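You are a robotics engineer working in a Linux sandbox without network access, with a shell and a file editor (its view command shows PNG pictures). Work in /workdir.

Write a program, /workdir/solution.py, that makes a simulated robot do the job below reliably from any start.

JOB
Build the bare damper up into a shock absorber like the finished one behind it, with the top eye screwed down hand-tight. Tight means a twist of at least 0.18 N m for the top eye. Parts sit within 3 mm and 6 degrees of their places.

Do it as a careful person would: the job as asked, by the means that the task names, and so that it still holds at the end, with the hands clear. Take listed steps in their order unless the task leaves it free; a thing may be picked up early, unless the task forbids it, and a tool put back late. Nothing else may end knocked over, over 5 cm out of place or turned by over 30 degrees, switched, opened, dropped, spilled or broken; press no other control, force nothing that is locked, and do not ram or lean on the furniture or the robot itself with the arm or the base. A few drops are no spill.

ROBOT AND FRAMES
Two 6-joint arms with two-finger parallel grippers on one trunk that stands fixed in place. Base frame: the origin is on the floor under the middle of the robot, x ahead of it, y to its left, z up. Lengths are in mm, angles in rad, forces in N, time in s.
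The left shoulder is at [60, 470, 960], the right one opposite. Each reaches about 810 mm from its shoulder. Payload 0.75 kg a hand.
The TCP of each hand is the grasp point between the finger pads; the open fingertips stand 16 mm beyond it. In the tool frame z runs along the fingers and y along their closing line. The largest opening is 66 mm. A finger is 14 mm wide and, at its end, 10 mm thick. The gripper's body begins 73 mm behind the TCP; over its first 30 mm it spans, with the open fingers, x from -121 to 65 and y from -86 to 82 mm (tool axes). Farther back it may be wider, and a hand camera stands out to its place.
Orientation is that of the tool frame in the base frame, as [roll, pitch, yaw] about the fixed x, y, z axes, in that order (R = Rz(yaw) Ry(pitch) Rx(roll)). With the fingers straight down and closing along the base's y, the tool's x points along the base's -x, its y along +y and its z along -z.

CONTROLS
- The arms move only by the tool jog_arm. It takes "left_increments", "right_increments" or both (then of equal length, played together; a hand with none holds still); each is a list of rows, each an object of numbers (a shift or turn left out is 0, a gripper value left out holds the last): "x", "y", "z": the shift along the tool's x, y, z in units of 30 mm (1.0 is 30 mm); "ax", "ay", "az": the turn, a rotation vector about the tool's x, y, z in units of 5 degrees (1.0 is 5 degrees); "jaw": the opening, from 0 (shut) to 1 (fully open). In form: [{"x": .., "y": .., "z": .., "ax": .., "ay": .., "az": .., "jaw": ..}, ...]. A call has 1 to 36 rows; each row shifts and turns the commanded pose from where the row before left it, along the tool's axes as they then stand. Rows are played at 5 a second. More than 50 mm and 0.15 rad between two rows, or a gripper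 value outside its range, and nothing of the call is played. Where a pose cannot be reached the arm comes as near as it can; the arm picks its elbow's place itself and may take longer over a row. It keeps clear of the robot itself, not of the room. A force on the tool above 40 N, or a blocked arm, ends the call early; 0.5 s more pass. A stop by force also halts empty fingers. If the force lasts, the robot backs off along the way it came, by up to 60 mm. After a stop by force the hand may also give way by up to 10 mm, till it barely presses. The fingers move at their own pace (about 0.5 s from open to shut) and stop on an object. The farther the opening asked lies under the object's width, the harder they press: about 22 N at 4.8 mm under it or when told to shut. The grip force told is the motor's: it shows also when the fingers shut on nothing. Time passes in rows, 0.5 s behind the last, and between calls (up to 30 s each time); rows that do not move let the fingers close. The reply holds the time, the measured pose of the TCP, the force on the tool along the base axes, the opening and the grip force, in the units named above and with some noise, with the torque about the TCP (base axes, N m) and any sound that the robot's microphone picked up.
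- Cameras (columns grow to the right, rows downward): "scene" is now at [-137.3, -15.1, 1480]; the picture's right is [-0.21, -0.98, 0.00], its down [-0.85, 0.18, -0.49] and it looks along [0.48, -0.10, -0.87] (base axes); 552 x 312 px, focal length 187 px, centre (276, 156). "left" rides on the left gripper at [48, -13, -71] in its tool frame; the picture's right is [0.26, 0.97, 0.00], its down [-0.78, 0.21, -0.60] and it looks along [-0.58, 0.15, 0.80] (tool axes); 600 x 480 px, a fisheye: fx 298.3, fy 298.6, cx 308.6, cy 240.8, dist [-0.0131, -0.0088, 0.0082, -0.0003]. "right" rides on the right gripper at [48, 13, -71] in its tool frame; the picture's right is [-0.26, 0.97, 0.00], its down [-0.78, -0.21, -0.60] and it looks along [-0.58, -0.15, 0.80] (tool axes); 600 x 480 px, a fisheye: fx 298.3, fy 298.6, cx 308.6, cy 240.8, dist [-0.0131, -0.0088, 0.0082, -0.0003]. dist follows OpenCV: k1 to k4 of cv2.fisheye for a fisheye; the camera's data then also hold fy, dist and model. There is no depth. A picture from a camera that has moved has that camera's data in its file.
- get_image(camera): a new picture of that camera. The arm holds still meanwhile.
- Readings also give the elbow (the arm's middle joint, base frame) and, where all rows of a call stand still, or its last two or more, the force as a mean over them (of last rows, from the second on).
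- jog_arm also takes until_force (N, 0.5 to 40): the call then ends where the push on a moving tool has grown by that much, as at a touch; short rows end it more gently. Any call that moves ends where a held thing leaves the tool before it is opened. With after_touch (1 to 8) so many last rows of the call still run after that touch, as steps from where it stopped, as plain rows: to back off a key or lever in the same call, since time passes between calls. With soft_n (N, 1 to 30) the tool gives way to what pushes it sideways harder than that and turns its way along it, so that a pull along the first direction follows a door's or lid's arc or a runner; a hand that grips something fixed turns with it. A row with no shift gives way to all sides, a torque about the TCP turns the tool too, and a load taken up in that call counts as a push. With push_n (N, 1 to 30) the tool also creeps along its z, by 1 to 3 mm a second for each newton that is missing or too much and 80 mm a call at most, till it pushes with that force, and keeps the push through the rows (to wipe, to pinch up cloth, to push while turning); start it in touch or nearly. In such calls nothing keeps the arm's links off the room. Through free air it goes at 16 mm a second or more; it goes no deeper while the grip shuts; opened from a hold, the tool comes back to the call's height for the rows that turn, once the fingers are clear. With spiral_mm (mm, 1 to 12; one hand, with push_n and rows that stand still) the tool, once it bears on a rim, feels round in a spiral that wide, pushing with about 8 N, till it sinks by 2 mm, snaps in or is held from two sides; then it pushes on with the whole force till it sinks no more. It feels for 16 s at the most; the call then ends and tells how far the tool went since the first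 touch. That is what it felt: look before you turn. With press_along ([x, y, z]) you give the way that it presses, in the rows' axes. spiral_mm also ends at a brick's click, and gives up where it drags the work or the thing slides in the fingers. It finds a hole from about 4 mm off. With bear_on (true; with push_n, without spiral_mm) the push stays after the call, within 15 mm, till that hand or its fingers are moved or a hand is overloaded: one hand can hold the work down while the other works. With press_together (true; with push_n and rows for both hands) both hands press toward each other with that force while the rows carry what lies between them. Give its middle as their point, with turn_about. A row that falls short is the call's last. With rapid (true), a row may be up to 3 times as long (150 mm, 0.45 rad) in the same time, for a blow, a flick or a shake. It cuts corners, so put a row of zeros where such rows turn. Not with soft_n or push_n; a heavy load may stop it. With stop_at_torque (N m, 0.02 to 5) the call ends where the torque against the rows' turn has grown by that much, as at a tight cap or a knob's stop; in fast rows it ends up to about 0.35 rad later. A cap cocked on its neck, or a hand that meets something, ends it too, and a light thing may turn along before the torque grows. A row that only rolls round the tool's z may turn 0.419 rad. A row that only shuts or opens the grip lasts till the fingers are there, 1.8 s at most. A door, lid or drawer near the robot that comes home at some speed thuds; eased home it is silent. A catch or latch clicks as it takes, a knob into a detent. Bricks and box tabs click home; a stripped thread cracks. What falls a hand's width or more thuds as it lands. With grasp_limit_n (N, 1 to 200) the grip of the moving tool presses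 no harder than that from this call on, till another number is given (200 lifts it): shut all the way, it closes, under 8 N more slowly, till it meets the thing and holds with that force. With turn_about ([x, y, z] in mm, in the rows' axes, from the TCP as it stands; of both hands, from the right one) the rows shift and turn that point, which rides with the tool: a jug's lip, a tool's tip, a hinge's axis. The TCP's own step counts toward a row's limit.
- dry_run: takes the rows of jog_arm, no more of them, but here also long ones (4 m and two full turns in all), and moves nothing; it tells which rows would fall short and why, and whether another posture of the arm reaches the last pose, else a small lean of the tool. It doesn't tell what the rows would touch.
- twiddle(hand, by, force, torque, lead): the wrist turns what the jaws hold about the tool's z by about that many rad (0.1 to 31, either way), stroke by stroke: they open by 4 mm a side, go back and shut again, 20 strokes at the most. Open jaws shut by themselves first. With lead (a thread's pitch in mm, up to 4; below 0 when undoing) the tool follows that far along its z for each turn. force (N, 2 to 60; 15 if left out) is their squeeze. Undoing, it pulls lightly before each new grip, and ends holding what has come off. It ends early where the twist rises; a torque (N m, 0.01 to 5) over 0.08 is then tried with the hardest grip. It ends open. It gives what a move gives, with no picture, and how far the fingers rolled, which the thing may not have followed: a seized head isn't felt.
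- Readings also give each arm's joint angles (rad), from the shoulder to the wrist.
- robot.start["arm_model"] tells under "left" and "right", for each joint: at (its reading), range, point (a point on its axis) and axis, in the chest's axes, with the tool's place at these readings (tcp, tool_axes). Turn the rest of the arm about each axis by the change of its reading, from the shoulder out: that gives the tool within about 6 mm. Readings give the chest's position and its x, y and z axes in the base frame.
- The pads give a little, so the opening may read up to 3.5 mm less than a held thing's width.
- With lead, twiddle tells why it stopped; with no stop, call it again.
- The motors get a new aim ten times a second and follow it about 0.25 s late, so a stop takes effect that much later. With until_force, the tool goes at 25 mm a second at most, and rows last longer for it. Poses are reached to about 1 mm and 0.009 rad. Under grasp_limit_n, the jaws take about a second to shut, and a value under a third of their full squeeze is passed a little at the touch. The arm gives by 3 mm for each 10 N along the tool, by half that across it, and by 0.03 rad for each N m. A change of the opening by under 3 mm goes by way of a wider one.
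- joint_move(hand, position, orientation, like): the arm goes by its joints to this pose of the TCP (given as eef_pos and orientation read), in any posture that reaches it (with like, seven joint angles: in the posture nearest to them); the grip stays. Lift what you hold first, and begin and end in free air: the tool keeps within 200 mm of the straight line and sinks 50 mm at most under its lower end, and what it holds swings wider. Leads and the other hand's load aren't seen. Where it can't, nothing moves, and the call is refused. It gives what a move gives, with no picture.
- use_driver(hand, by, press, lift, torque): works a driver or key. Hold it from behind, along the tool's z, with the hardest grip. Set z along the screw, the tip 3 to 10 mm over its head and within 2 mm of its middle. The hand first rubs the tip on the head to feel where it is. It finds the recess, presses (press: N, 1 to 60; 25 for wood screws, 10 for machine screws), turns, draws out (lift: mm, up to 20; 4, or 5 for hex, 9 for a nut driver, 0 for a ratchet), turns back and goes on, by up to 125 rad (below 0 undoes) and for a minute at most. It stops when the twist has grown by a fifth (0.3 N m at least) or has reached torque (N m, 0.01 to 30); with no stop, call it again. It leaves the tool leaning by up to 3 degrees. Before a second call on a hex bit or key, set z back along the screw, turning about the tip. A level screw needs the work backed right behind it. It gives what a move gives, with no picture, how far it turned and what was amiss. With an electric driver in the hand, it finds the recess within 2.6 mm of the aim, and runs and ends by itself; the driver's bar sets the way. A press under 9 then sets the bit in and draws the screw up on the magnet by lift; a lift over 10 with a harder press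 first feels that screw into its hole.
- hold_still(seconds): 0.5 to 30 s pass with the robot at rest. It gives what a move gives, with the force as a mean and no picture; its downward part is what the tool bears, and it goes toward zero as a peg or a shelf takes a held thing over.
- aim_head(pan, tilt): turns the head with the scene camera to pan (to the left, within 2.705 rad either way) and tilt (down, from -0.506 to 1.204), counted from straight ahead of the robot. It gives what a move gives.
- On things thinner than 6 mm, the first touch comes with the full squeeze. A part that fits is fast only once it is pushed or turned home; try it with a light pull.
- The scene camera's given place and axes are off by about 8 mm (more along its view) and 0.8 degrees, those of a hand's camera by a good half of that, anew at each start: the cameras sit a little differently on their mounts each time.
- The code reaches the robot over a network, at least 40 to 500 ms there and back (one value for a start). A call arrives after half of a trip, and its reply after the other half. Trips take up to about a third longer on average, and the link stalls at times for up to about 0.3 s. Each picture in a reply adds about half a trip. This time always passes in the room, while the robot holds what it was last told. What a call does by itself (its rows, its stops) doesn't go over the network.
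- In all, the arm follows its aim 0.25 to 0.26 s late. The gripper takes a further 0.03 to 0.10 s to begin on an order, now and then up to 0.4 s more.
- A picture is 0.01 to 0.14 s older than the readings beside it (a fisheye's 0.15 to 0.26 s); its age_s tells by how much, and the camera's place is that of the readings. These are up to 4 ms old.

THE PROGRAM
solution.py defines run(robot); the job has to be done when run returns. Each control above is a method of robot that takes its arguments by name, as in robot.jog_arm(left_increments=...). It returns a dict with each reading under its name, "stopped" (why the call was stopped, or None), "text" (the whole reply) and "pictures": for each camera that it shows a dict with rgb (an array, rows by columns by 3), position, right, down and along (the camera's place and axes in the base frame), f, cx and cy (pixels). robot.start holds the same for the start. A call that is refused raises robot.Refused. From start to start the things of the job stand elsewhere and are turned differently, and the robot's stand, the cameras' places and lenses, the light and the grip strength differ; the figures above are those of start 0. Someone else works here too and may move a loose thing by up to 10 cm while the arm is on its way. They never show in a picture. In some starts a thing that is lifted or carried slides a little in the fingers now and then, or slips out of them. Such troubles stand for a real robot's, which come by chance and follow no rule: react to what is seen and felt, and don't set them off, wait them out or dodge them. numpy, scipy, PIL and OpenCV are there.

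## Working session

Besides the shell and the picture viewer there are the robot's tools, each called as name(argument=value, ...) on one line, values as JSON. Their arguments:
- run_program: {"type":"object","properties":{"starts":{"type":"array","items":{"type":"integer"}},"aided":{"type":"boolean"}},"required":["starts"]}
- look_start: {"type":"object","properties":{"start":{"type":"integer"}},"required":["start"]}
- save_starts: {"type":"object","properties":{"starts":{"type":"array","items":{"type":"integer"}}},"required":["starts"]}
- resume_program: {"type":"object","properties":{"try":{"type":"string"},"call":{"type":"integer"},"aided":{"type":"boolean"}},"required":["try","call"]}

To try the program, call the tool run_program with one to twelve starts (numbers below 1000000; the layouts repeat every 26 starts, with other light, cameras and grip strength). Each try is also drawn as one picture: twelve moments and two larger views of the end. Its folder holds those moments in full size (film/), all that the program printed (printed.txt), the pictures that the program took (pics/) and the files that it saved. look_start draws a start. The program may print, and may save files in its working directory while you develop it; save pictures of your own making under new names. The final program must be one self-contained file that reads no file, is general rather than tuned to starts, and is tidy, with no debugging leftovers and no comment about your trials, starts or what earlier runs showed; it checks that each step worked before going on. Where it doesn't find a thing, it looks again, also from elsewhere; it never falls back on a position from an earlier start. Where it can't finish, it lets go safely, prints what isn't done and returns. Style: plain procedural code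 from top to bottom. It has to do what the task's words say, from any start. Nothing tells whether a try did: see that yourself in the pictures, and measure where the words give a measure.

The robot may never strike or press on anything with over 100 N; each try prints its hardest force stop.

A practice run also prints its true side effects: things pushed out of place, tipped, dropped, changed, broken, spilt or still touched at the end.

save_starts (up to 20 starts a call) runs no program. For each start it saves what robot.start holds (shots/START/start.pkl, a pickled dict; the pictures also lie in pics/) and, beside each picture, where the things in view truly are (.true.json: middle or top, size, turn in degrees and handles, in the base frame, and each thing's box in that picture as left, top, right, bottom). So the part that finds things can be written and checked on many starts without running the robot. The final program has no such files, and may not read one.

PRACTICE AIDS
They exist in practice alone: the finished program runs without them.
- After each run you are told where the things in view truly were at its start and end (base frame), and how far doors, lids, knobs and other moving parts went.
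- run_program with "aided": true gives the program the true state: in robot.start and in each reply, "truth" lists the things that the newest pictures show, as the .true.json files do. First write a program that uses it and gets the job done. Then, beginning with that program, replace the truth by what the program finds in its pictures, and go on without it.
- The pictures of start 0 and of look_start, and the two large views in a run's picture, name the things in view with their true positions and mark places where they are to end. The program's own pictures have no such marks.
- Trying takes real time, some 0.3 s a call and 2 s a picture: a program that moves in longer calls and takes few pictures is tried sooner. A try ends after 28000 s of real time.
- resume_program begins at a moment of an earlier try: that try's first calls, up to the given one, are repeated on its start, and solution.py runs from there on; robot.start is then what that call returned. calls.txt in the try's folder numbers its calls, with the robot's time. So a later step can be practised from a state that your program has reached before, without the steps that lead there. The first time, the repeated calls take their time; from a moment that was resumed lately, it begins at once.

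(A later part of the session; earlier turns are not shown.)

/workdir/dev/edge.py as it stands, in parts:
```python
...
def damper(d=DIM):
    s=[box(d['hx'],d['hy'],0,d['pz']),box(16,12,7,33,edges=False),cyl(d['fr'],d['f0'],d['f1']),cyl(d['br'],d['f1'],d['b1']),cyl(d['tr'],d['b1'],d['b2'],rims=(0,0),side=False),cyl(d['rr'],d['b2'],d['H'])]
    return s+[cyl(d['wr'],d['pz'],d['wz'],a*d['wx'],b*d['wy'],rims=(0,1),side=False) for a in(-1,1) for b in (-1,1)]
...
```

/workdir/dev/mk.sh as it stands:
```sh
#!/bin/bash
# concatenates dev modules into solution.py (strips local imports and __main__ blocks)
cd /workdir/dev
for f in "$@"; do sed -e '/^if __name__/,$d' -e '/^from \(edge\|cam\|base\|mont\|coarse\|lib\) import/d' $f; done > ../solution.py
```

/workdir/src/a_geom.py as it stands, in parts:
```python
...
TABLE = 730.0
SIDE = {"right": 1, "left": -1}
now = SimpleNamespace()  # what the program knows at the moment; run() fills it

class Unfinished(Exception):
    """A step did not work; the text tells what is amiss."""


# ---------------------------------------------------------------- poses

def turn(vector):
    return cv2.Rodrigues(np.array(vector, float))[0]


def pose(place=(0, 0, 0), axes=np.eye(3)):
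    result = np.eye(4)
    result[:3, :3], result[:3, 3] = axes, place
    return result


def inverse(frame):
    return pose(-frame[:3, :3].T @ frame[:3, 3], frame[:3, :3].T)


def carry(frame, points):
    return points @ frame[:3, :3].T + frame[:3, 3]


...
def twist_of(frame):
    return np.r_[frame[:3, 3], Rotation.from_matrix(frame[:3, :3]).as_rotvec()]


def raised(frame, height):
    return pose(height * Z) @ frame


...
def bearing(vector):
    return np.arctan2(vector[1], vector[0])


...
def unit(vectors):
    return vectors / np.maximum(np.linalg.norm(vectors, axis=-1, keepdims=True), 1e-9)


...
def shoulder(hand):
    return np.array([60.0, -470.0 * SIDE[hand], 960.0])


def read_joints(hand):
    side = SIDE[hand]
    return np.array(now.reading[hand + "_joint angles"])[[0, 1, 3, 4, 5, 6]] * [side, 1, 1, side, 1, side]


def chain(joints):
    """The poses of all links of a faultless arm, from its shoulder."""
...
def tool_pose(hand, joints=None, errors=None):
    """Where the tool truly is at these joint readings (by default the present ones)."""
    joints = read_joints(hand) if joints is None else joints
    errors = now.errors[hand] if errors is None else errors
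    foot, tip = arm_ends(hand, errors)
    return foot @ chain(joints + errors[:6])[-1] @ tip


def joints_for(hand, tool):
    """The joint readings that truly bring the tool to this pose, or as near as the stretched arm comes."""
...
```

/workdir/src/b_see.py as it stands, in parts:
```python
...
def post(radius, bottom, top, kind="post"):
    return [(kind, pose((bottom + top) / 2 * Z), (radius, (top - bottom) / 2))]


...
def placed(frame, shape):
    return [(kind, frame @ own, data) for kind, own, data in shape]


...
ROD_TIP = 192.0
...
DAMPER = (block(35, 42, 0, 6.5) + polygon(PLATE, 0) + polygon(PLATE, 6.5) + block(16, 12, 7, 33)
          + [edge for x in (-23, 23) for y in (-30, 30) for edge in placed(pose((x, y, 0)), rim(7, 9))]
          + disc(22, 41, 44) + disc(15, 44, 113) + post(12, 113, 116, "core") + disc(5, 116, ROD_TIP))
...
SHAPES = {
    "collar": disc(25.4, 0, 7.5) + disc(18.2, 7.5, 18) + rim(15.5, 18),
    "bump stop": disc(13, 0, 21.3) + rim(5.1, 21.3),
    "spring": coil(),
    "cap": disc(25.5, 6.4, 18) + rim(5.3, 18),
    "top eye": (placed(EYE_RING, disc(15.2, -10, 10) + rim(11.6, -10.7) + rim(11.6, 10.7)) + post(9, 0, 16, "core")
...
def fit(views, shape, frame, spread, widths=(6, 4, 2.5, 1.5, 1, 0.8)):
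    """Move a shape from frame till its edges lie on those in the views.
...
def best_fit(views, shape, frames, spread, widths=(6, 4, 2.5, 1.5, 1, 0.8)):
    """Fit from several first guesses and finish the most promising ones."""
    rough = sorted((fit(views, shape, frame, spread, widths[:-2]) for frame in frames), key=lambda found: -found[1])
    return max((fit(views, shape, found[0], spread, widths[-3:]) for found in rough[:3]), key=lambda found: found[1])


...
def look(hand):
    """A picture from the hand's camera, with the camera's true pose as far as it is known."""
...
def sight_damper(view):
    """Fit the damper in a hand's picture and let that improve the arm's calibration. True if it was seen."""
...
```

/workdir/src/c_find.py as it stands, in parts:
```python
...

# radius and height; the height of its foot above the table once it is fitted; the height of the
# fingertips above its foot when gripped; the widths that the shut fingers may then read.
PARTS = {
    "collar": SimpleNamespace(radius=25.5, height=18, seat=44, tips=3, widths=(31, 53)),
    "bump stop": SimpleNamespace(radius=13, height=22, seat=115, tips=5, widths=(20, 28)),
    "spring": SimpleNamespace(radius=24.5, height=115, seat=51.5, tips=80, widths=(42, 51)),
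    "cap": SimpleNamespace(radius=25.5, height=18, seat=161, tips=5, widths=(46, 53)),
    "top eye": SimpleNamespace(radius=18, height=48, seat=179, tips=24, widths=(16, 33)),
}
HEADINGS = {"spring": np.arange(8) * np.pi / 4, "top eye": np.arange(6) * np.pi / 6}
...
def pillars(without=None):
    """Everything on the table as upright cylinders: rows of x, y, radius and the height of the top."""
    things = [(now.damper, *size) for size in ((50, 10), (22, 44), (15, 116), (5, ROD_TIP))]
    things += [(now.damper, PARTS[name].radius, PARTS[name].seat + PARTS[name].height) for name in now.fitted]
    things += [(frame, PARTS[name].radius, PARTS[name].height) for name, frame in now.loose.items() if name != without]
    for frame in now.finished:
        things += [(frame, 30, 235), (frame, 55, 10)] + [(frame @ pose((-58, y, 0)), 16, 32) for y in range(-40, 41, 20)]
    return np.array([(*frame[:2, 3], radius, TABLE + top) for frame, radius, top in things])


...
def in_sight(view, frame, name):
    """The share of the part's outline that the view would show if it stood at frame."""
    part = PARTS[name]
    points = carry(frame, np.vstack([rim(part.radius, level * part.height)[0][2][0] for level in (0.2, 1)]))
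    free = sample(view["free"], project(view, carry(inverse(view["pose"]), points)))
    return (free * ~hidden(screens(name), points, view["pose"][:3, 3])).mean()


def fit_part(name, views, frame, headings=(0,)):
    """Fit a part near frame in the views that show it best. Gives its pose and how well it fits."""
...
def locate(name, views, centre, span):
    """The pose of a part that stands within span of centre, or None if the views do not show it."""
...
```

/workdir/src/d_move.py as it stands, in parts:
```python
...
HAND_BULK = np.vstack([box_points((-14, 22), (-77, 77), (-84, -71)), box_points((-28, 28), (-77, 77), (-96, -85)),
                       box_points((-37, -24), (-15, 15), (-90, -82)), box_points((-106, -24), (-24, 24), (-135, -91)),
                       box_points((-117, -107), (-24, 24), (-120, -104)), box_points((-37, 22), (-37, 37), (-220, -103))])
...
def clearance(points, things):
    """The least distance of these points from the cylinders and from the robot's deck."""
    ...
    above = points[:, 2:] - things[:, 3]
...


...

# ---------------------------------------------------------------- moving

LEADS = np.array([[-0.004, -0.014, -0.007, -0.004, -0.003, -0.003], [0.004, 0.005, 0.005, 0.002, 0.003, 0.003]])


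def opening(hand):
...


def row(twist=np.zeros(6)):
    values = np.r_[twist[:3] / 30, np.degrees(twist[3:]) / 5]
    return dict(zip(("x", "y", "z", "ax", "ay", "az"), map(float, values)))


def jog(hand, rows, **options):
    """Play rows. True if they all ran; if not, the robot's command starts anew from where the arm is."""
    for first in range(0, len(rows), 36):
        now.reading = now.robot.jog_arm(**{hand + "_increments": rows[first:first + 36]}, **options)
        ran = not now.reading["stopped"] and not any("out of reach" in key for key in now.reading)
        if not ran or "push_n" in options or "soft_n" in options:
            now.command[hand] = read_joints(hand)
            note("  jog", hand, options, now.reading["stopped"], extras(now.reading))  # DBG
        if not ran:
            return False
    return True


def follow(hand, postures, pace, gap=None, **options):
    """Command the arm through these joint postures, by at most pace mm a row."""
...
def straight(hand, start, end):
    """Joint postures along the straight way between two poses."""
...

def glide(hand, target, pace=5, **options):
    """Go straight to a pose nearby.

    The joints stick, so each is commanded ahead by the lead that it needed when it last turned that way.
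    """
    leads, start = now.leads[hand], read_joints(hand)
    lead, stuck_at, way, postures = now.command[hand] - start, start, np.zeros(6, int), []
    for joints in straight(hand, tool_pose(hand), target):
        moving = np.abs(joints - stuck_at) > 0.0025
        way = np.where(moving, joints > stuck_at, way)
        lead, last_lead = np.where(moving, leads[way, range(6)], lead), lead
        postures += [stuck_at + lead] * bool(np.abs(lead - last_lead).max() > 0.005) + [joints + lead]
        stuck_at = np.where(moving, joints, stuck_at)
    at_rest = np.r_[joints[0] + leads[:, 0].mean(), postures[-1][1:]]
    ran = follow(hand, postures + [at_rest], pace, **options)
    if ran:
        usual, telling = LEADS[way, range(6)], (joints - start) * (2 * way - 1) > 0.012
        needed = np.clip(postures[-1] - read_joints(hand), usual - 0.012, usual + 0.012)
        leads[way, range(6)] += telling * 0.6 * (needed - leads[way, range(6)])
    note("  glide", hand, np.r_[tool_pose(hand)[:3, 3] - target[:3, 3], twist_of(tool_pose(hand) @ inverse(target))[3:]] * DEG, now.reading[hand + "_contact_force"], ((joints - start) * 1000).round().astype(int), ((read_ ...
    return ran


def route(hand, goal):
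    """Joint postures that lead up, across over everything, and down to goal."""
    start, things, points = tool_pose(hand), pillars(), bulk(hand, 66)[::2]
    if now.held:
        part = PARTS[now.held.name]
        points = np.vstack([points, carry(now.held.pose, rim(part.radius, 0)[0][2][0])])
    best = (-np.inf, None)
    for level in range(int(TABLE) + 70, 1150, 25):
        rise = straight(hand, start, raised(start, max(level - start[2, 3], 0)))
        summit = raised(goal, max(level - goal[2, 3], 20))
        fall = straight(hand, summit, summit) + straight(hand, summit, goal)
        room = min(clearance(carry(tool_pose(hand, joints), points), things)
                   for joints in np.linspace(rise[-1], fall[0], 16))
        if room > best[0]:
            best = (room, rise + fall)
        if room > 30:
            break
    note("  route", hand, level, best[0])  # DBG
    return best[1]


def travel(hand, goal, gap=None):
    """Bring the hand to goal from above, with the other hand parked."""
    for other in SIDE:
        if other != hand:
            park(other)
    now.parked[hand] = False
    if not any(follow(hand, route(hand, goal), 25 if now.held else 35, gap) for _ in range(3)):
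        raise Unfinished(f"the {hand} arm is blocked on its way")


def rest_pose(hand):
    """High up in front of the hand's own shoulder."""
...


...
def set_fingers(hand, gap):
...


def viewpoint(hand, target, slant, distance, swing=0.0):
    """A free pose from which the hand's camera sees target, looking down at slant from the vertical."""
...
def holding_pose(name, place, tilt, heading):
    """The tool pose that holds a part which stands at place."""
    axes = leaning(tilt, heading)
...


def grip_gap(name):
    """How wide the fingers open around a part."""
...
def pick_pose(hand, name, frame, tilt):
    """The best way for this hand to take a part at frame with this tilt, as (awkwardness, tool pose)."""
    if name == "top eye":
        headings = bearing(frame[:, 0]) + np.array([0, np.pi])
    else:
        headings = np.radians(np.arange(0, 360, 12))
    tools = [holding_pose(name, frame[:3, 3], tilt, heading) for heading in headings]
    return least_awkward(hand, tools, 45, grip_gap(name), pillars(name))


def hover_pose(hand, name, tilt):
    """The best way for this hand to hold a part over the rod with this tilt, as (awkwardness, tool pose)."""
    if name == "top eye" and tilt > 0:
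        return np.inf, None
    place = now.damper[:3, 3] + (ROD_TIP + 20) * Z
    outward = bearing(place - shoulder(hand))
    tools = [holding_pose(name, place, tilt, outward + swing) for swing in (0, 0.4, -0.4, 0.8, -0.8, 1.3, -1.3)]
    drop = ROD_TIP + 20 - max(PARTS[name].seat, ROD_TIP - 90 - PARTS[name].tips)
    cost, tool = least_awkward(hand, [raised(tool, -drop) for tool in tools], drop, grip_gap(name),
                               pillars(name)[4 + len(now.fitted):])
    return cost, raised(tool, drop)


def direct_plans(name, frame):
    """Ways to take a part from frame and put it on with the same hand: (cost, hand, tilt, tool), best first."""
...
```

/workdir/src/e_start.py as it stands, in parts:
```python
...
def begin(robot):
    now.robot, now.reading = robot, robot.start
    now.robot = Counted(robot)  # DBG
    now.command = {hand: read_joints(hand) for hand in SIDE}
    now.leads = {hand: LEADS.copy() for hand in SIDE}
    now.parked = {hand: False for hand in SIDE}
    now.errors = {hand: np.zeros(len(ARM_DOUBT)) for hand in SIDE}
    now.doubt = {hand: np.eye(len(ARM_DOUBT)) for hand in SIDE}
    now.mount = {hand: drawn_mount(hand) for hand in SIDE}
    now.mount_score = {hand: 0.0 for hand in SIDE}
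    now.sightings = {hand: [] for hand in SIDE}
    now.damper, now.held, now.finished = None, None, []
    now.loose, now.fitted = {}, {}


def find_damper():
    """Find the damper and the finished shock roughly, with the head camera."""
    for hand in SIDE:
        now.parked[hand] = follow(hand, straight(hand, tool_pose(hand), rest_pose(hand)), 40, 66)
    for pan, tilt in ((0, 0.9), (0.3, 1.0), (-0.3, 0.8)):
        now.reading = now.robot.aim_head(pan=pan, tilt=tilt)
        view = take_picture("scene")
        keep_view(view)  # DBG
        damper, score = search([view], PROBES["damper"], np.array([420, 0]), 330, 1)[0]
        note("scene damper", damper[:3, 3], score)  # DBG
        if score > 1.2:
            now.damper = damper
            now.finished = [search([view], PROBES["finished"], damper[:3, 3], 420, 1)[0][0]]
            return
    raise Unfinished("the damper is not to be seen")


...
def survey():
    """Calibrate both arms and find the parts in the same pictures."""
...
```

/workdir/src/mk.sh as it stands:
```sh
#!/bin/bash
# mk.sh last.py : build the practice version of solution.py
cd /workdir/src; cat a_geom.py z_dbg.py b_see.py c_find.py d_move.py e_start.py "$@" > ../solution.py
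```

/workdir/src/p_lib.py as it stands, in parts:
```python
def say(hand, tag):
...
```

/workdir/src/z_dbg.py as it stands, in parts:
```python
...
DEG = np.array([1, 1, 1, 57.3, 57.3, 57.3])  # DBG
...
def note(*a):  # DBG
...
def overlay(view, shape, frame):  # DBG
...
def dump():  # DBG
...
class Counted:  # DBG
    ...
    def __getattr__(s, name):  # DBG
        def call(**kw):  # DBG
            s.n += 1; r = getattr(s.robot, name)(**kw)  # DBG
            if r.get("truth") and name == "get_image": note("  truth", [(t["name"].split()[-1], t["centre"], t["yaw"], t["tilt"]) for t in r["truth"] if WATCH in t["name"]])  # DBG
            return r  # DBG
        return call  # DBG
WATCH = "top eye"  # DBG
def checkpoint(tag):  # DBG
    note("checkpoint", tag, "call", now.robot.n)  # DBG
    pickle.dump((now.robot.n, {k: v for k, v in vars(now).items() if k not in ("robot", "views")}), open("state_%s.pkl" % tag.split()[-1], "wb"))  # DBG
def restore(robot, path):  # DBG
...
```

```bash
cd /workdir/src
python3 - <<'E'
s=open('d_move.py').read()
def rep(a,b,cnt=1):
    global s
    assert s.count(a)>=1,a
    s=s.replace(a,b)
rep('''LEADS = np.array([[-0.004, -0.014, -0.007, -0.004, -0.003, -0.003], [0.004, 0.005, 0.005, 0.002, 0.003, 0.003]])
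''','''# How far the command must be ahead of each joint to turn it backward or forward, against friction and weight.
LEADS = np.array([[-0.0055, -0.036, -0.016, -0.003, -0.003, -0.005], [0.0055, -0.01, -0.001, 0.003, 0.003, 0.005]])
SAG = LEADS.mean(0)
''')
rep('''# ---------------------------------------------------------------- moving
''','''def leaned(hand, tool, pivot):
    """The pose, leaned outward about pivot by up to 4 degrees where the arm would be all but straight."""
    axis = np.cross(unit((pivot - shoulder(hand)) * [1, 1, 0]), Z)
    for lean in np.linspace(0, 0.07, 15):
        result = pose(pivot, turn(lean * axis)) @ pose(-pivot) @ tool
        if joints_for(hand, result)[2] + min(now.errors[hand][2], 0) > 0.45:
            break
    return result


# ---------------------------------------------------------------- moving
''')
rep('''            now.command[hand] = read_joints(hand)
            note("  jog"''','''            now.command[hand], now.adrift[hand] = read_joints(hand), True
            note("  jog"''')
rep('''        if not ran:
            return False
    return True
''','''        if now.held and not holds(hand, now.held.name):
            name, now.last_seen[now.held.name], now.held = now.held.name, held_frame(hand)[:3, 3], None
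            raise Lost(f"the {name} has left the fingers")
        if not ran:
            return False
    return True


def anchor(hand):
    """Rows only shift the robot's command, so after a stop or a push it is set outright, in free air."""
    tool = pose(shoulder(hand)) @ chain(now.command[hand])[-1]
    try:
        now.reading = now.robot.joint_move(hand=hand, position=tool[:3, 3].tolist(),
                                           orientation=Rotation.from_matrix(tool[:3, :3]).as_euler("xyz").tolist(),
                                           like=list(now.reading[hand + "_joint angles"]))
        now.adrift[hand] = False
    except now.robot.Refused as refusal:
        print("The command is left as it stands:", refusal)
''')
rep('''def row(twist''','''def holds(hand, name):
    low, high = PARTS[name].widths
    return low < opening(hand) < high


def held_frame(hand):
    return tool_pose(hand) @ now.held.pose


def row(twist''')
rep("def glide(hand, target, pace=5, **options):","def glide(hand, target, pace=5, free=True, **options):")
rep('''    The joints stick, so each is commanded ahead by the lead that it needed when it last turned that way.
''','''    The joints stick, so each is commanded ahead by the lead that it needed when it last turned that way freely.
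''')
rep('''    if ran:
        usual''','''    if ran and free and not now.adrift[hand]:
        usual''')
rep("telling * 0.6","telling * 0.5")
rep('''    best = (-np.inf, None)
    for level in range(int(TABLE) + 70, 1150, 25):''','''    best = (-np.inf, None)
    for level in range(int(TABLE) + 145, 1150, 25):''')
rep('''    return best[1]
''','''    return [joints + SAG for joints in best[1]]
''')
rep('''        raise Unfinished(f"the {hand} arm is blocked on its way")
''','''        raise Unfinished(f"the {hand} arm is blocked on its way")
    if now.adrift[hand]:
        anchor(hand)
''')
rep('''        headings = bearing(frame[:, 0]) + np.array([0, np.pi])
''','''        headings = bearing(frame[:, 0]) + np.arange(4) * np.pi / 2
''')
rep('''    if name == "top eye" and tilt > 0:
        return np.inf, None
''','')
open('d_move.py','w').write(s)

s=open('a_geom.py').read()
rep('''class Unfinished(Exception):
    """A step did not work; the text tells what is amiss."""
''','''class Unfinished(Exception):
    """A step did not work; the text tells what is amiss."""


class Lost(Unfinished):
    """The held part is no longer between the fingers."""
''')
open('a_geom.py','w').write(s)

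s=open('e_start.py').read()
rep('''    now.command = {hand: read_joints(hand) for hand in SIDE}
''','''    now.command = {hand: read_joints(hand) + SAG for hand in SIDE}
    now.adrift = {hand: True for hand in SIDE}
''')
rep("    now.loose, now.fitted = {}, {}","    now.loose, now.fitted, now.last_seen = {}, {}, {}")
rep('''        now.parked[hand] = follow(hand, straight(hand, tool_pose(hand), rest_pose(hand)), 40, 66)
''','''        now.parked[hand] = follow(hand, straight(hand, tool_pose(hand), rest_pose(hand)), 40, 66)
        anchor(hand)
''')
open('e_start.py','w').write(s)

s=open('c_find.py').read()
rep('''    things = [(now.damper, *size)''','''    things = [(now.damper, *size)''')
rep("(*frame[:2, 3], radius, TABLE + top)","(*frame[:2, 3], radius, frame[2, 3] + top)")
rep('''# radius and height; the height of its foot above the table once it is fitted; the height of the
# fingertips above its foot when gripped; the widths that the shut fingers may then read.
''','''# radius and height; the height of its foot above the table once it is fitted, and where it meets a narrow
# fit on its way down; the height of the fingertips above its foot when gripped, and the widths then read.
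''')
rep("seat=44, tips","seat=44, gates=(116,), tips")
rep("seat=115, tips","seat=115, gates=(ROD_TIP,), tips")
rep("seat=51.5, tips","seat=51.5, gates=(137, 62), tips")
rep("seat=161, tips","seat=161, gates=(ROD_TIP, 167), tips")
rep("seat=179, tips","seat=183, gates=(ROD_TIP,), tips")
open('c_find.py','w').write(s)
s=open('z_dbg.py').read()
s=s.replace('if r.get("truth") and name == "get_image": note("  truth", [(t["name"].split()[-1], t["centre"], t["yaw"], t["tilt"]) for t in r["truth"] if WATCH in t["name"]])','if r.get("truth") and name == "get_image": note("  truth", [(t["name"].split()[-1], t["centre"], t["yaw"], t["tilt"]) for t in r["truth"] if t["name"].endswith(WATCH[0])])  # DBG\n            if "heard" in r: note("  HEARD", r["heard"])').replace('WATCH = "top eye"','WATCH = ["top eye"]')
s=s.replace('    note("checkpoint", tag, "call", now.robot.n)  # DBG','    note("checkpoint", tag, "call", now.robot.n)  # DBG\n    if tag in PARTS: WATCH[0] = tag  # DBG')
open('z_dbg.py','w').write(s)
E
cat > f_work.py <<'E'
# ---------------------------------------------------------------- taking a part

def find_again(name):
    """Look for a part around where it was last seen, from more and more places and with both hands."""
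    place = np.r_[now.last_seen.get(name, now.damper[:3, 3])[:2], TABLE]
    views = []
    for slant, distance, swing, span in ((0.4, 330, 0, 150), (0.55, 330, 0.9, 220), (0.55, 330, -0.9, 380)):
        for hand in sorted(SIDE, key=lambda hand: np.linalg.norm(place - shoulder(hand))):
            travel(hand, viewpoint(hand, place, slant, distance, swing), 66)
            views.append(look(hand))
            sight_damper(views[-1])
            frame = locate(name, views, place, span)
            if frame is not None:
                now.loose[name] = frame
                return
    raise Unfinished(f"the {name} is not to be seen")


def forget(name):
    now.last_seen[name] = now.loose.pop(name)[:3, 3]


def look_closely(hand, name):
    """Correct the pose of a loose part from just above it. False if it, or one beside it, is not where it was."""
    view, before = look(hand), dict(now.loose)
    for other, frame in before.items():
        near = np.linalg.norm(frame[:2, 3] - before[name][:2, 3]) < 150
        if other == name or near and in_sight(view, frame, other) > 0.9:
            found, score = fit_part(other, [view], frame, HEADINGS[other] if other == "spring" else (0,))
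            note("close look", other, twist_of(inverse(frame) @ found) * DEG, score)  # DBG
            if score < (0.45 if other == name else 0.25):
                forget(other)
            elif other == name:
                now.loose[name] = pose(found[:3, 3], turn(bearing(found[:, 0]) * Z))
    return len(now.loose) == len(before)


def pick(hand, name, tilt, tool):
    """Grip a loose part. True if the hand then holds it."""
    part, heading = PARTS[name], bearing(-tool[:, 0])
    turned = heading - bearing(now.loose[name][:, 0])
    travel(hand, raised(tool, part.height - part.tips + 45), grip_gap(name))
    for height in (part.height - part.tips + 8, 6):
        if not look_closely(hand, name):
            return False
        if name == "top eye":
            heading = bearing(now.loose[name][:, 0]) + turned
        tool = holding_pose(name, now.loose[name][:3, 3], tilt, heading)
        glide(hand, raised(tool, height))
    glide(hand, tool, 3)
    set_fingers(hand, 0)
    note("gripped", name, opening(hand), now.reading[hand + "_gripper_force"])  # DBG
    if not holds(hand, name):
        set_fingers(hand, grip_gap(name))
        return False
    in_hand = inverse(tool_pose(hand)) @ now.loose.pop(name)
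    in_hand[1, 3] = 0
    now.held = SimpleNamespace(name=name, pose=in_hand)
    return True


def take(name):
    """Find a part and grip it. Gives the hand and the tilt of its grip."""
    for _ in range(6):
        for other in PARTS:
            if other not in now.loose and other not in now.fitted:
                find_again(other)
        plans = [plan for plan in direct_plans(name, now.loose[name]) if plan[0] < np.inf]
        if not plans:
            raise Unfinished(f"no hand gets at the {name}")
        cost, hand, tilt, tool = plans[0]
        note("=== plan", name, cost, hand, np.degrees(tilt), np.degrees(bearing(-tool[:, 0])))  # DBG
        if pick(hand, name, tilt, tool):
            return hand, tilt
    raise Unfinished(f"the fingers do not get hold of the {name}")


def look_at_held(hand):
    """Measure how the part lies in the fingers. Gives the view."""
    name, before = now.held.name, now.held.pose
    view = look(hand)
    tool = view["pose"] @ inverse(now.mount[hand])
    pad, to_part = carry(inverse(before), 9 * Z), before[:3, :3].T
    spread = [np.r_[to_part @ shift, 0, 0, 0] for shift in np.diag([3, 0.7, 3])]
    spread += [np.r_[np.cross(pad, to_part @ swing), to_part @ swing] for swing in np.diag([0.015, 0.08, 0.015])]
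    spread += [np.r_[0, 0, 0, 0, 0, 0.15 if name == "spring" else 0.02]]
    found, score, _ = fit([view], SHAPES[name], tool @ before, np.array(spread).T, (10, 7, 5, 3, 2, 1.5, 1, 0.8))
    overlay(view, SHAPES[name], found)  # DBG
    note("in hand", name, twist_of(inverse(before) @ inverse(tool) @ found) * DEG, (inverse(tool) @ found)[:3, 3], score, opening(hand))  # DBG
    if score > 0.35:
        now.held.pose = inverse(tool) @ found
    view["screens"] = placed(tool @ now.held.pose, post(PARTS[name].radius + 1, 0, PARTS[name].height, "core"))
    return view


# ---------------------------------------------------------------- putting a part on

def foot_height(hand):
    return held_frame(hand)[2, 3] - TABLE


def off_axis(hand):
    return np.linalg.norm(held_frame(hand)[:2, 3] - now.damper[:2, 3])


def over_rod(hand, height):
    """The tool pose that has the held part upright on the damper's axis, its foot at this height."""
    axes, foot = held_frame(hand)[:3, :3], now.damper[:3, 3] + height * Z
    return leaned(hand, pose(foot, turn(np.cross(axes[:, 2], Z)) @ axes) @ inverse(now.held.pose), foot)


def press_down(hand, force, **options):
    """Push the held part straight down with this force."""
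    down = tool_pose(hand)[:3, :3].T @ -Z
    jog(hand, [row()] * 5, push_n=force, press_along=down.tolist(), **options)
    note("pressed", held_frame(hand)[:3, 3] - now.damper[:3, 3], now.reading[hand + "_contact_force"])  # DBG


def lowest_foot(hand):
    """How far down the held part can be carried before it is seated or the rod would meet the gripper."""
    rod = pillars()[3:4]
    heights = np.arange(PARTS[now.held.name].seat, ROD_TIP, 2)
    return next(height for height in heights if clearance(carry(over_rod(hand, height), HAND_BULK), rod) > 5)


def aim(hand, height):
    """Come down to this height, again if need be, till the held part is well on the damper's axis."""
    for tolerance in (1.2, 1.6, 2.2):
        glide(hand, over_rod(hand, height + 12))
        glide(hand, over_rod(hand, height))
        note("aimed", held_frame(hand)[:3, 3] - now.damper[:3, 3])  # DBG
        if off_axis(hand) < tolerance:
            return


def pass_gate(hand, gate):
    """Lower the held part into the narrow fit at this height, feeling for it if need be. True if it went in."""
    floor = max(gate - 12, PARTS[now.held.name].seat)
    if gate in (ROD_TIP, 116):
        aim(hand, gate + 5)
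    else:
        glide(hand, over_rod(hand, gate + 5), free=False)
    glide(hand, over_rod(hand, floor - 3), 3, free=False)
    for spiral in (4, 6, 0):
        look_at_held(hand)
        note("gate", gate, held_frame(hand)[:3, 3] - now.damper[:3, 3], now.reading[hand + "_contact_force"])  # DBG
        if foot_height(hand) < (gate + floor) / 2 + 1 and off_axis(hand) < 4:
            return True
        if spiral and off_axis(hand) < spiral:
            press_down(hand, 6, spiral_mm=spiral)
    return False


def put_on(hand, name, tilt):
    """Thread the held part onto the damper and carry it down as far as the hand can. True if that worked."""
    travel(hand, hover_pose(hand, name, tilt)[1])
    for _ in range(4):
        sight_damper(look_at_held(hand))
        if all(pass_gate(hand, gate) for gate in PARTS[name].gates):
            if foot_height(hand) > lowest_foot(hand) + 5:
                glide(hand, over_rod(hand, lowest_foot(hand)), free=False, until_force=12)
            return True
        glide(hand, raised(tool_pose(hand), ROD_TIP + 22 - foot_height(hand)), free=False)
        anchor(hand)
    return False


def let_go(hand):
    """Open the fingers and lift them clear of the rod."""
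    name, now.held = now.held.name, None
    set_fingers(hand, grip_gap(name))
    tool = tool_pose(hand)
    glide(hand, raised(tool, max(TABLE + ROD_TIP + 45 - tool[2, 3], 45)), 12, free=False)


def check_seat(hand, name, frame):
    """Look from the side where the part, let go at frame, now is on the damper."""
    part = PARTS[name]
    now.fitted[name] = pose(part.seat * Z, now.damper[:3, :3].T @ frame[:3, :3])
    travel(hand, viewpoint(hand, now.damper[:3, 3] + (part.seat / 2 + 50) * Z, 0.85, 200), 66)
    seat = now.damper @ now.fitted.pop(name)
    view = look(hand)
    view["screens"] = placed(seat, post(part.radius + 1, 0, part.height, "core"))
    sight_damper(view)
    view["screens"] = placed(now.damper, DAMPER)
    guesses = [seat @ pose(axes=turn(heading * Z)) for heading in (HEADINGS[name] if name == "spring" else (0,))]
    found, score, _ = best_fit([view], SHAPES[name], guesses, np.diag([0.7, 0.7, 4, 0.02, 0.02, 0.25]))
    overlay(view, SHAPES[name], found)  # DBG
    note("seat", name, twist_of(inverse(now.damper) @ found) * DEG, score)  # DBG
    now.fitted[name] = inverse(now.damper) @ found


def install(name):
    hand, tilt = take(name)
    if not put_on(hand, name, tilt):
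        raise Unfinished(f"the {name} does not go onto the damper")
    frame = held_frame(hand)
    let_go(hand)
    check_seat(hand, name, frame)


E
cat > p_run.py <<'E'
def run(robot):
    begin(robot)
    try:
        survey()
        for name in PARTS:
            checkpoint(name)
            install(name)
        checkpoint("screw")
    finally:
        dump()
E
./mk.sh f_work.py p_run.py; cd ../dev; sed -i 's/^def opening.*//' t3.py; python3 t10.py
```

```text
 0 col r32 c 2.6 r 22 | bum l12 c 0.8 r 22 | spr l 0 c 0.6 r 21 | cap l 0 c 0.4 r 22 | top l 0 c 0.4 r 59
 1 col r22 c 1.6 r 41 | bum r22 c 1.5 r 28 | spr l32 c 1.7 r 94 | cap r 0 c 1.4 r 16 | top r22 c 2.0 r 17
 2 col l 0 c 0.9 r 17 | bum r22 c 1.2 r 20 | spr l 0 c 0.7 r 58 | cap r12 c 1.4 r 32 | top l 0 c 0.3 r 26
 3 col r12 c 2.4 r 14 | bum r 0 c 0.6 r 23 | spr r 0 c 0.3 r 29 | cap r 0 c 1.0 r 18 | top r12 c 0.9 r 80
 4 col r22 c 2.3 r 16 | bum r 0 c 0.6 r 22 | spr r 0 c 0.4 r 34 | cap r 0 c 0.4 r 23 | top r 0 c 0.5 r 52
 5 col l 0 c 0.3 r 60 | bum l 0 c 0.7 r 29 | spr r22 c 1.6 r 46 | cap l 0 c 0.9 r 23 | top l 0 c 0.4 r 95
 6 col r22 c 4.2 r 10 | bum r22 c 2.1 r 26 | spr l40 c 2.7 r 68 | cap r12 c 0.9 r 54 | top l32 c 2.0 r 20
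 7 col r12 c 0.8 r 21 | bum r22 c 1.7 r 33 | spr r 0 c 0.3 r 48 | cap r 0 c 0.4 r 79 | top r22 c 1.2 r 46
 8 col r 0 c 0.5 r 25 | bum r22 c 1.6 r 18 | spr l22 c 1.5 r 52 | cap r 0 c 0.3 r 26 | top l22 c 1.6 r 52
 9 col r 0 c 0.4 r 21 | bum r 0 c 0.3 r 21 | spr r 0 c 0.3 r 21 | cap r 0 c 0.3 r 21 | top r22 c 1.4 r 31
10 col l22 c 2.3 r 20 | bum r22 c 1.5 r 21 | spr l22 c 1.1 r 30 | cap l32 c 2.8 r 16 | top l32 c 3.7 r 12
11 col l12 c 0.7 r 26 | bum l 0 c 0.5 r 22 | spr l32 c 1.8 r 63 | cap l12 c 2.1 r 20 | top l 0 c 0.4 r 31
12 col r22 c 1.1 r 24 | bum r 0 c 0.3 r 43 | spr r40 c 4.1 r 61 | cap r 0 c 0.3 r109 | top r32 c 2.5 r 25
13 col l12 c 1.0 r 30 | bum l12 c 1.1 r 21 | spr l22 c 1.1 r 49 | cap l12 c 1.1 r 63 | top r22 c 3.0 r 41
14 col r12 c 1.1 r 22 | bum r40 c 5.8 r 14 | spr l22 c 1.5 r 79 | cap r12 c 1.2 r 30 | top r 0 c 0.5 r 29
15 col r 0 c 0.5 r 67 | bum r12 c 3.7 r 10 | spr r22 c 1.1 r 52 | cap r 0 c 0.6 r 23 | top r 0 c 0.5 r 19
16 col r 0 c 0.5 r 22 | bum r22 c 2.1 r 18 | spr r 0 c 0.7 r101 | cap r 0 c 0.3 r 46 | top r32 c 1.6 r 98
17 col r12 c 5.3 r  7 | bum r 0 c 0.7 r 22 | spr r12 c 0.7 r 31 | cap r 0 c 0.3 r 22 | top r 0 c 0.7 r 19
18 col r32 c 2.2 r 25 | bum r22 c 1.6 r 37 | spr l12 c 0.7 r 33 | cap r22 c 1.6 r 33 | top l 0 c 0.3 r 78
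19 col l 0 c 0.7 r 18 | bum r32 c 2.4 r 25 | spr l 0 c 0.4 r 41 | cap r32 c 2.3 r 75 | top l12 c 2.2 r 16
20 col r 0 c 0.6 r 20 | bum r12 c 3.4 r 11 | spr r 0 c 0.3 r 29 | cap l32 c 1.8 r 52 | top r12 c 0.8 r 25
21 col r12 c 0.9 r 20 | bum r 0 c 0.5 r 21 | spr r32 c 1.8 r 29 | cap r 0 c 0.3 r 39 | top l40 c 2.8 r 43
22 col r 0 c 0.3 r 21 | bum r22 c 1.5 r 24 | spr r12 c 0.7 r 67 | cap r 0 c 0.5 r 59 | top l40 c 2.6 r166
23 col r 0 c 0.6 r 18 | bum r 0 c 0.7 r 19 | spr r 0 c 0.6 r 67 | cap r 0 c 0.3 r 25 | top r22 c 1.6 r 29
24 col r 0 c 0.9 r 23 | bum r22 c 2.9 r 14 | spr r 0 c 0.4 r 39 | cap r 0 c 0.3 r 79 | top r12 c 0.7 r 31
25 col r 0 c 0.3 r 39 | bum r 0 c 0.4 r 20 | spr l40 c 2.5 r 66 | cap r 0 c 0.6 r 18 | top r22 c 1.2 r 24
40.584829807281494
```

```bash
cd /workdir/src; cat > g_screw.py <<'E'
# ---------------------------------------------------------------- screwing the top eye down

def around_eye(hand, heading, height):
    """The tool pose with the fingers upright round the top eye's ring, which stands with its foot at height."""
    foot = now.damper[:3, 3] + height * Z
    return leaned(hand, holding_pose("top eye", foot, 0, heading), foot + 32 * Z)


def roll(hand, angle, step, **options):
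    """Turn the wrist alone. True if it went all the way."""
    count = int(abs(angle) / step) + 1
    now.command[hand] = now.command[hand] + [0, 0, 0, 0, 0, angle]
    return jog(hand, [row(np.r_[0, 0, 0, 0, 0, angle / count])] * count, **options)


E
cat > p_run.py <<'E'
def screw_test():
    hand = min(SIDE, key=lambda hand: np.linalg.norm(now.damper[:3, 3] - shoulder(hand) - now.errors[hand][6:9]))
    eye = now.damper @ now.fitted["top eye"]
    heading = min(bearing(eye[:, 0]) + np.array([0, np.pi]), key=lambda h: abs(joints_for(hand, around_eye(hand, h, 183))[5] + 1))
    travel(hand, around_eye(hand, heading, 183 + 35), 56)
    glide(hand, around_eye(hand, heading, 183 + 12))
    look(hand)
    for k in range(12):
        glide(hand, around_eye(hand, heading, 183), 3)
        set_fingers(hand, 0); say(hand, "shut")
        if not holds(hand, "top eye"): break
        ran = roll(hand, 1.6 - read_joints(hand)[5], 0.2, stop_at_torque=0.25, **({"push_n": 4} if k < 2 else {}))
        say(hand, "turn")
        look(hand)
        if not ran: break
        heading = bearing(-tool_pose(hand)[:, 0]) + np.pi
        set_fingers(hand, 56)
        roll(hand, -np.pi, 0.4)
        glide(hand, around_eye(hand, heading, 183 + 8), free=False)
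    checkpoint("tight")
    for k in range(10):
        jog(hand, [row(np.r_[0, 0, 0, 0, 0, 0.03])] + [row()] * 2)
        say(hand, "more")
    look(hand)

def run(robot):
    begin(robot)
    try:
        survey()
        for name in PARTS:
            checkpoint(name)
            install(name)
        checkpoint("screw")
        screw_test()
    finally:
        dump()
E
./mk.sh f_work.py g_screw.py p_lib.py p_run.py
```

```text
(no output)
```

run_program(starts=[10], aided=true)

```text
start 10: the program crashed; ended at 344 s after 122 calls; force stops 0; side effects: none; picture: runs/017_start10/film.png
truly, at the start (base frame, mm): spring collar middle [596.0, 116.0, 739.0], turned 11.0 degrees; yellow bump stop middle [494.0, -172.0, 741.0], turned -109.0 degrees; red shock spring middle [472.0, 72.0, 787.0], turned -57.0 degrees; black spring cap middle [316.0, 64.0, 739.0], turned -138.0 degrees; top eye middle [332.0, -72.0, 754.0], turned -108.0 degrees; silver gear shaft middle [420.0, -365.0, 777.0], turned 90.0 degrees; small red-sealed bearing middle [335.0, -365.0, 742.0], turned 90.0 degrees; brown gear shaft middle [420.0, -429.0, 777.0], turned 90.0 degrees; shaft block middle [375.0, -397.0, 742.0], turned -90.0 degrees; large red-sealed bearing middle [335.0, -429.0, 744.0], turned 90.0 degrees
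truly, at the end (base frame, mm): spring collar middle [380.0, 0.0, 783.0], turned 38.0 degrees; yellow bump stop middle [380.0, 0.0, 856.0], turned -64.0 degrees; red shock spring middle [380.0, -1.0, 839.0], turned -79.0 degrees; black spring cap middle [380.0, 0.0, 900.0], turned 174.0 degrees; top eye middle [335.0, -63.0, 754.0], turned -107.0 degrees; small red-sealed bearing middle [335.0, -365.0, 742.0], turned 90.0 degrees; silver gear shaft middle [420.0, -365.0, 777.0], turned 90.0 degrees; brown gear shaft middle [420.0, -429.0, 777.0], turned 90.0 degrees; large red-sealed bearing middle [335.0, -429.0, 744.0], turned 90.0 degrees; shaft block middle [375.0, -397.0, 742.0], turned -90.0 degrees; medium brown gear middle [545.0, -385.0, 740.0], turned -120.0 degrees; small silver gear middle [545.0, -470.0, 740.0], turned 70.0 degrees
6, -5.0] [  1 -76 -82  70 154 -79] [-1 -4  2 -2  1 10]
319.5   route left 975 34.02
322.0   truth [('cap', [380.0, 0.0, 900.0], 174.0, 0)]
322.0 picture 31 left
322.0 damper left 0.52 [ 0.89 -0.71  1.53 -0.44 -0.25  0.11]
322.0 seat cap [  0.64  -1.06 162.88  -0.15  -0.05 -52.36] 0.75
322.0 checkpoint top eye call 113
322.0 === plan top eye 3.97 left 32.00 -12.55
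322.0   route left 975 31.69
332.2   truth [('eye', [332.0, -72.0, 754.0], -108.0, 0)]
332.2 picture 32 left
332.2 close look top eye [ 1.89 -0.31  1.05 -0.08  0.18 -1.13] 0.55
335.7   glide left [-3.08  1.4  -3.96  0.23  0.35 -0.28] [-1.4, 4.5, 2.6] [  4  73  15  35 -69 -36] [-3 -1 13 -2 -8 -1]
335.7   truth [('eye', [332.0, -72.0, 754.0], -108.0, 0)]
335.7 picture 33 left
335.7 close look top eye [-0.79  1.55  1.76 -0.04 -0.01  0.05] 0.54
338.4   glide left [-1.49  2.36 -2.82  0.2   0.46 -0.06] [-1.4, 7.3, 3.1] [ -1  45 -12  27 -27 -40] [ 1 -2 12 -6 -6  3]
340.0   glide left [-0.92  1.38 -2.73  0.25  0.43 -0.05] [-3.3, 11.0, 3.4] [ -1  14 -13  12  -3 -11] [ 1  2  3 -8 -1  6]
341.8 gripped top eye 29.90 21.00
341.8   route left 1000 33.44
344.2   jog left {} stopped in row 9 (left hand): the held thing left the tool; the commanded pose is now the measured one {}
Traceback (most recent call last):
  File "solution.py", line 1253, in run
    install(name)
    ~~~~~~~^^^^^^
  File "solution.py", line 1188, in install
    if not put_on(hand, name, tilt):
           ~~~~~~^^^^^^^^^^^^^^^^^^
  File "solution.py", line 1149, in put_on
    travel(hand, hover_pose(hand, name, tilt)[1])
    ~~~~~~^^^^^^^^^^^^^^^^^^^^^^^^^^^^^^^^^^^^^^^
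  File "solution.py", line 812, in travel
    if not any(follow(hand, route(hand, goal), 25 if now.held else 35, gap) for _ in range(3)):
           ~~~^^^^^^^^^^^^^^^^^^^^^^^^^^^^^^^^^^^^^^^^^^^^^^^^^^^^^^^^^^^^^^^^^^^^^^^^^^^^^^^^
  File "solution.py", line 812, in <genexpr>
    if not any(follow(hand, route(hand, goal), 25 if now.held else 35, gap) for _ in range(3)):
               ~~~~~~^^^^^^^^^^^^^^^^^^^^^^^^^^^^^^^^^^^^^^^^^^^^^^^^^^^^^^
  File "solution.py", line 750, in follow
    return jog(hand, rows, **options)
  File "solution.py", line 720, in jog
    raise Lost(f"the {name} has left the fingers")
<run_path>.Lost: the top eye has left the fingers
```

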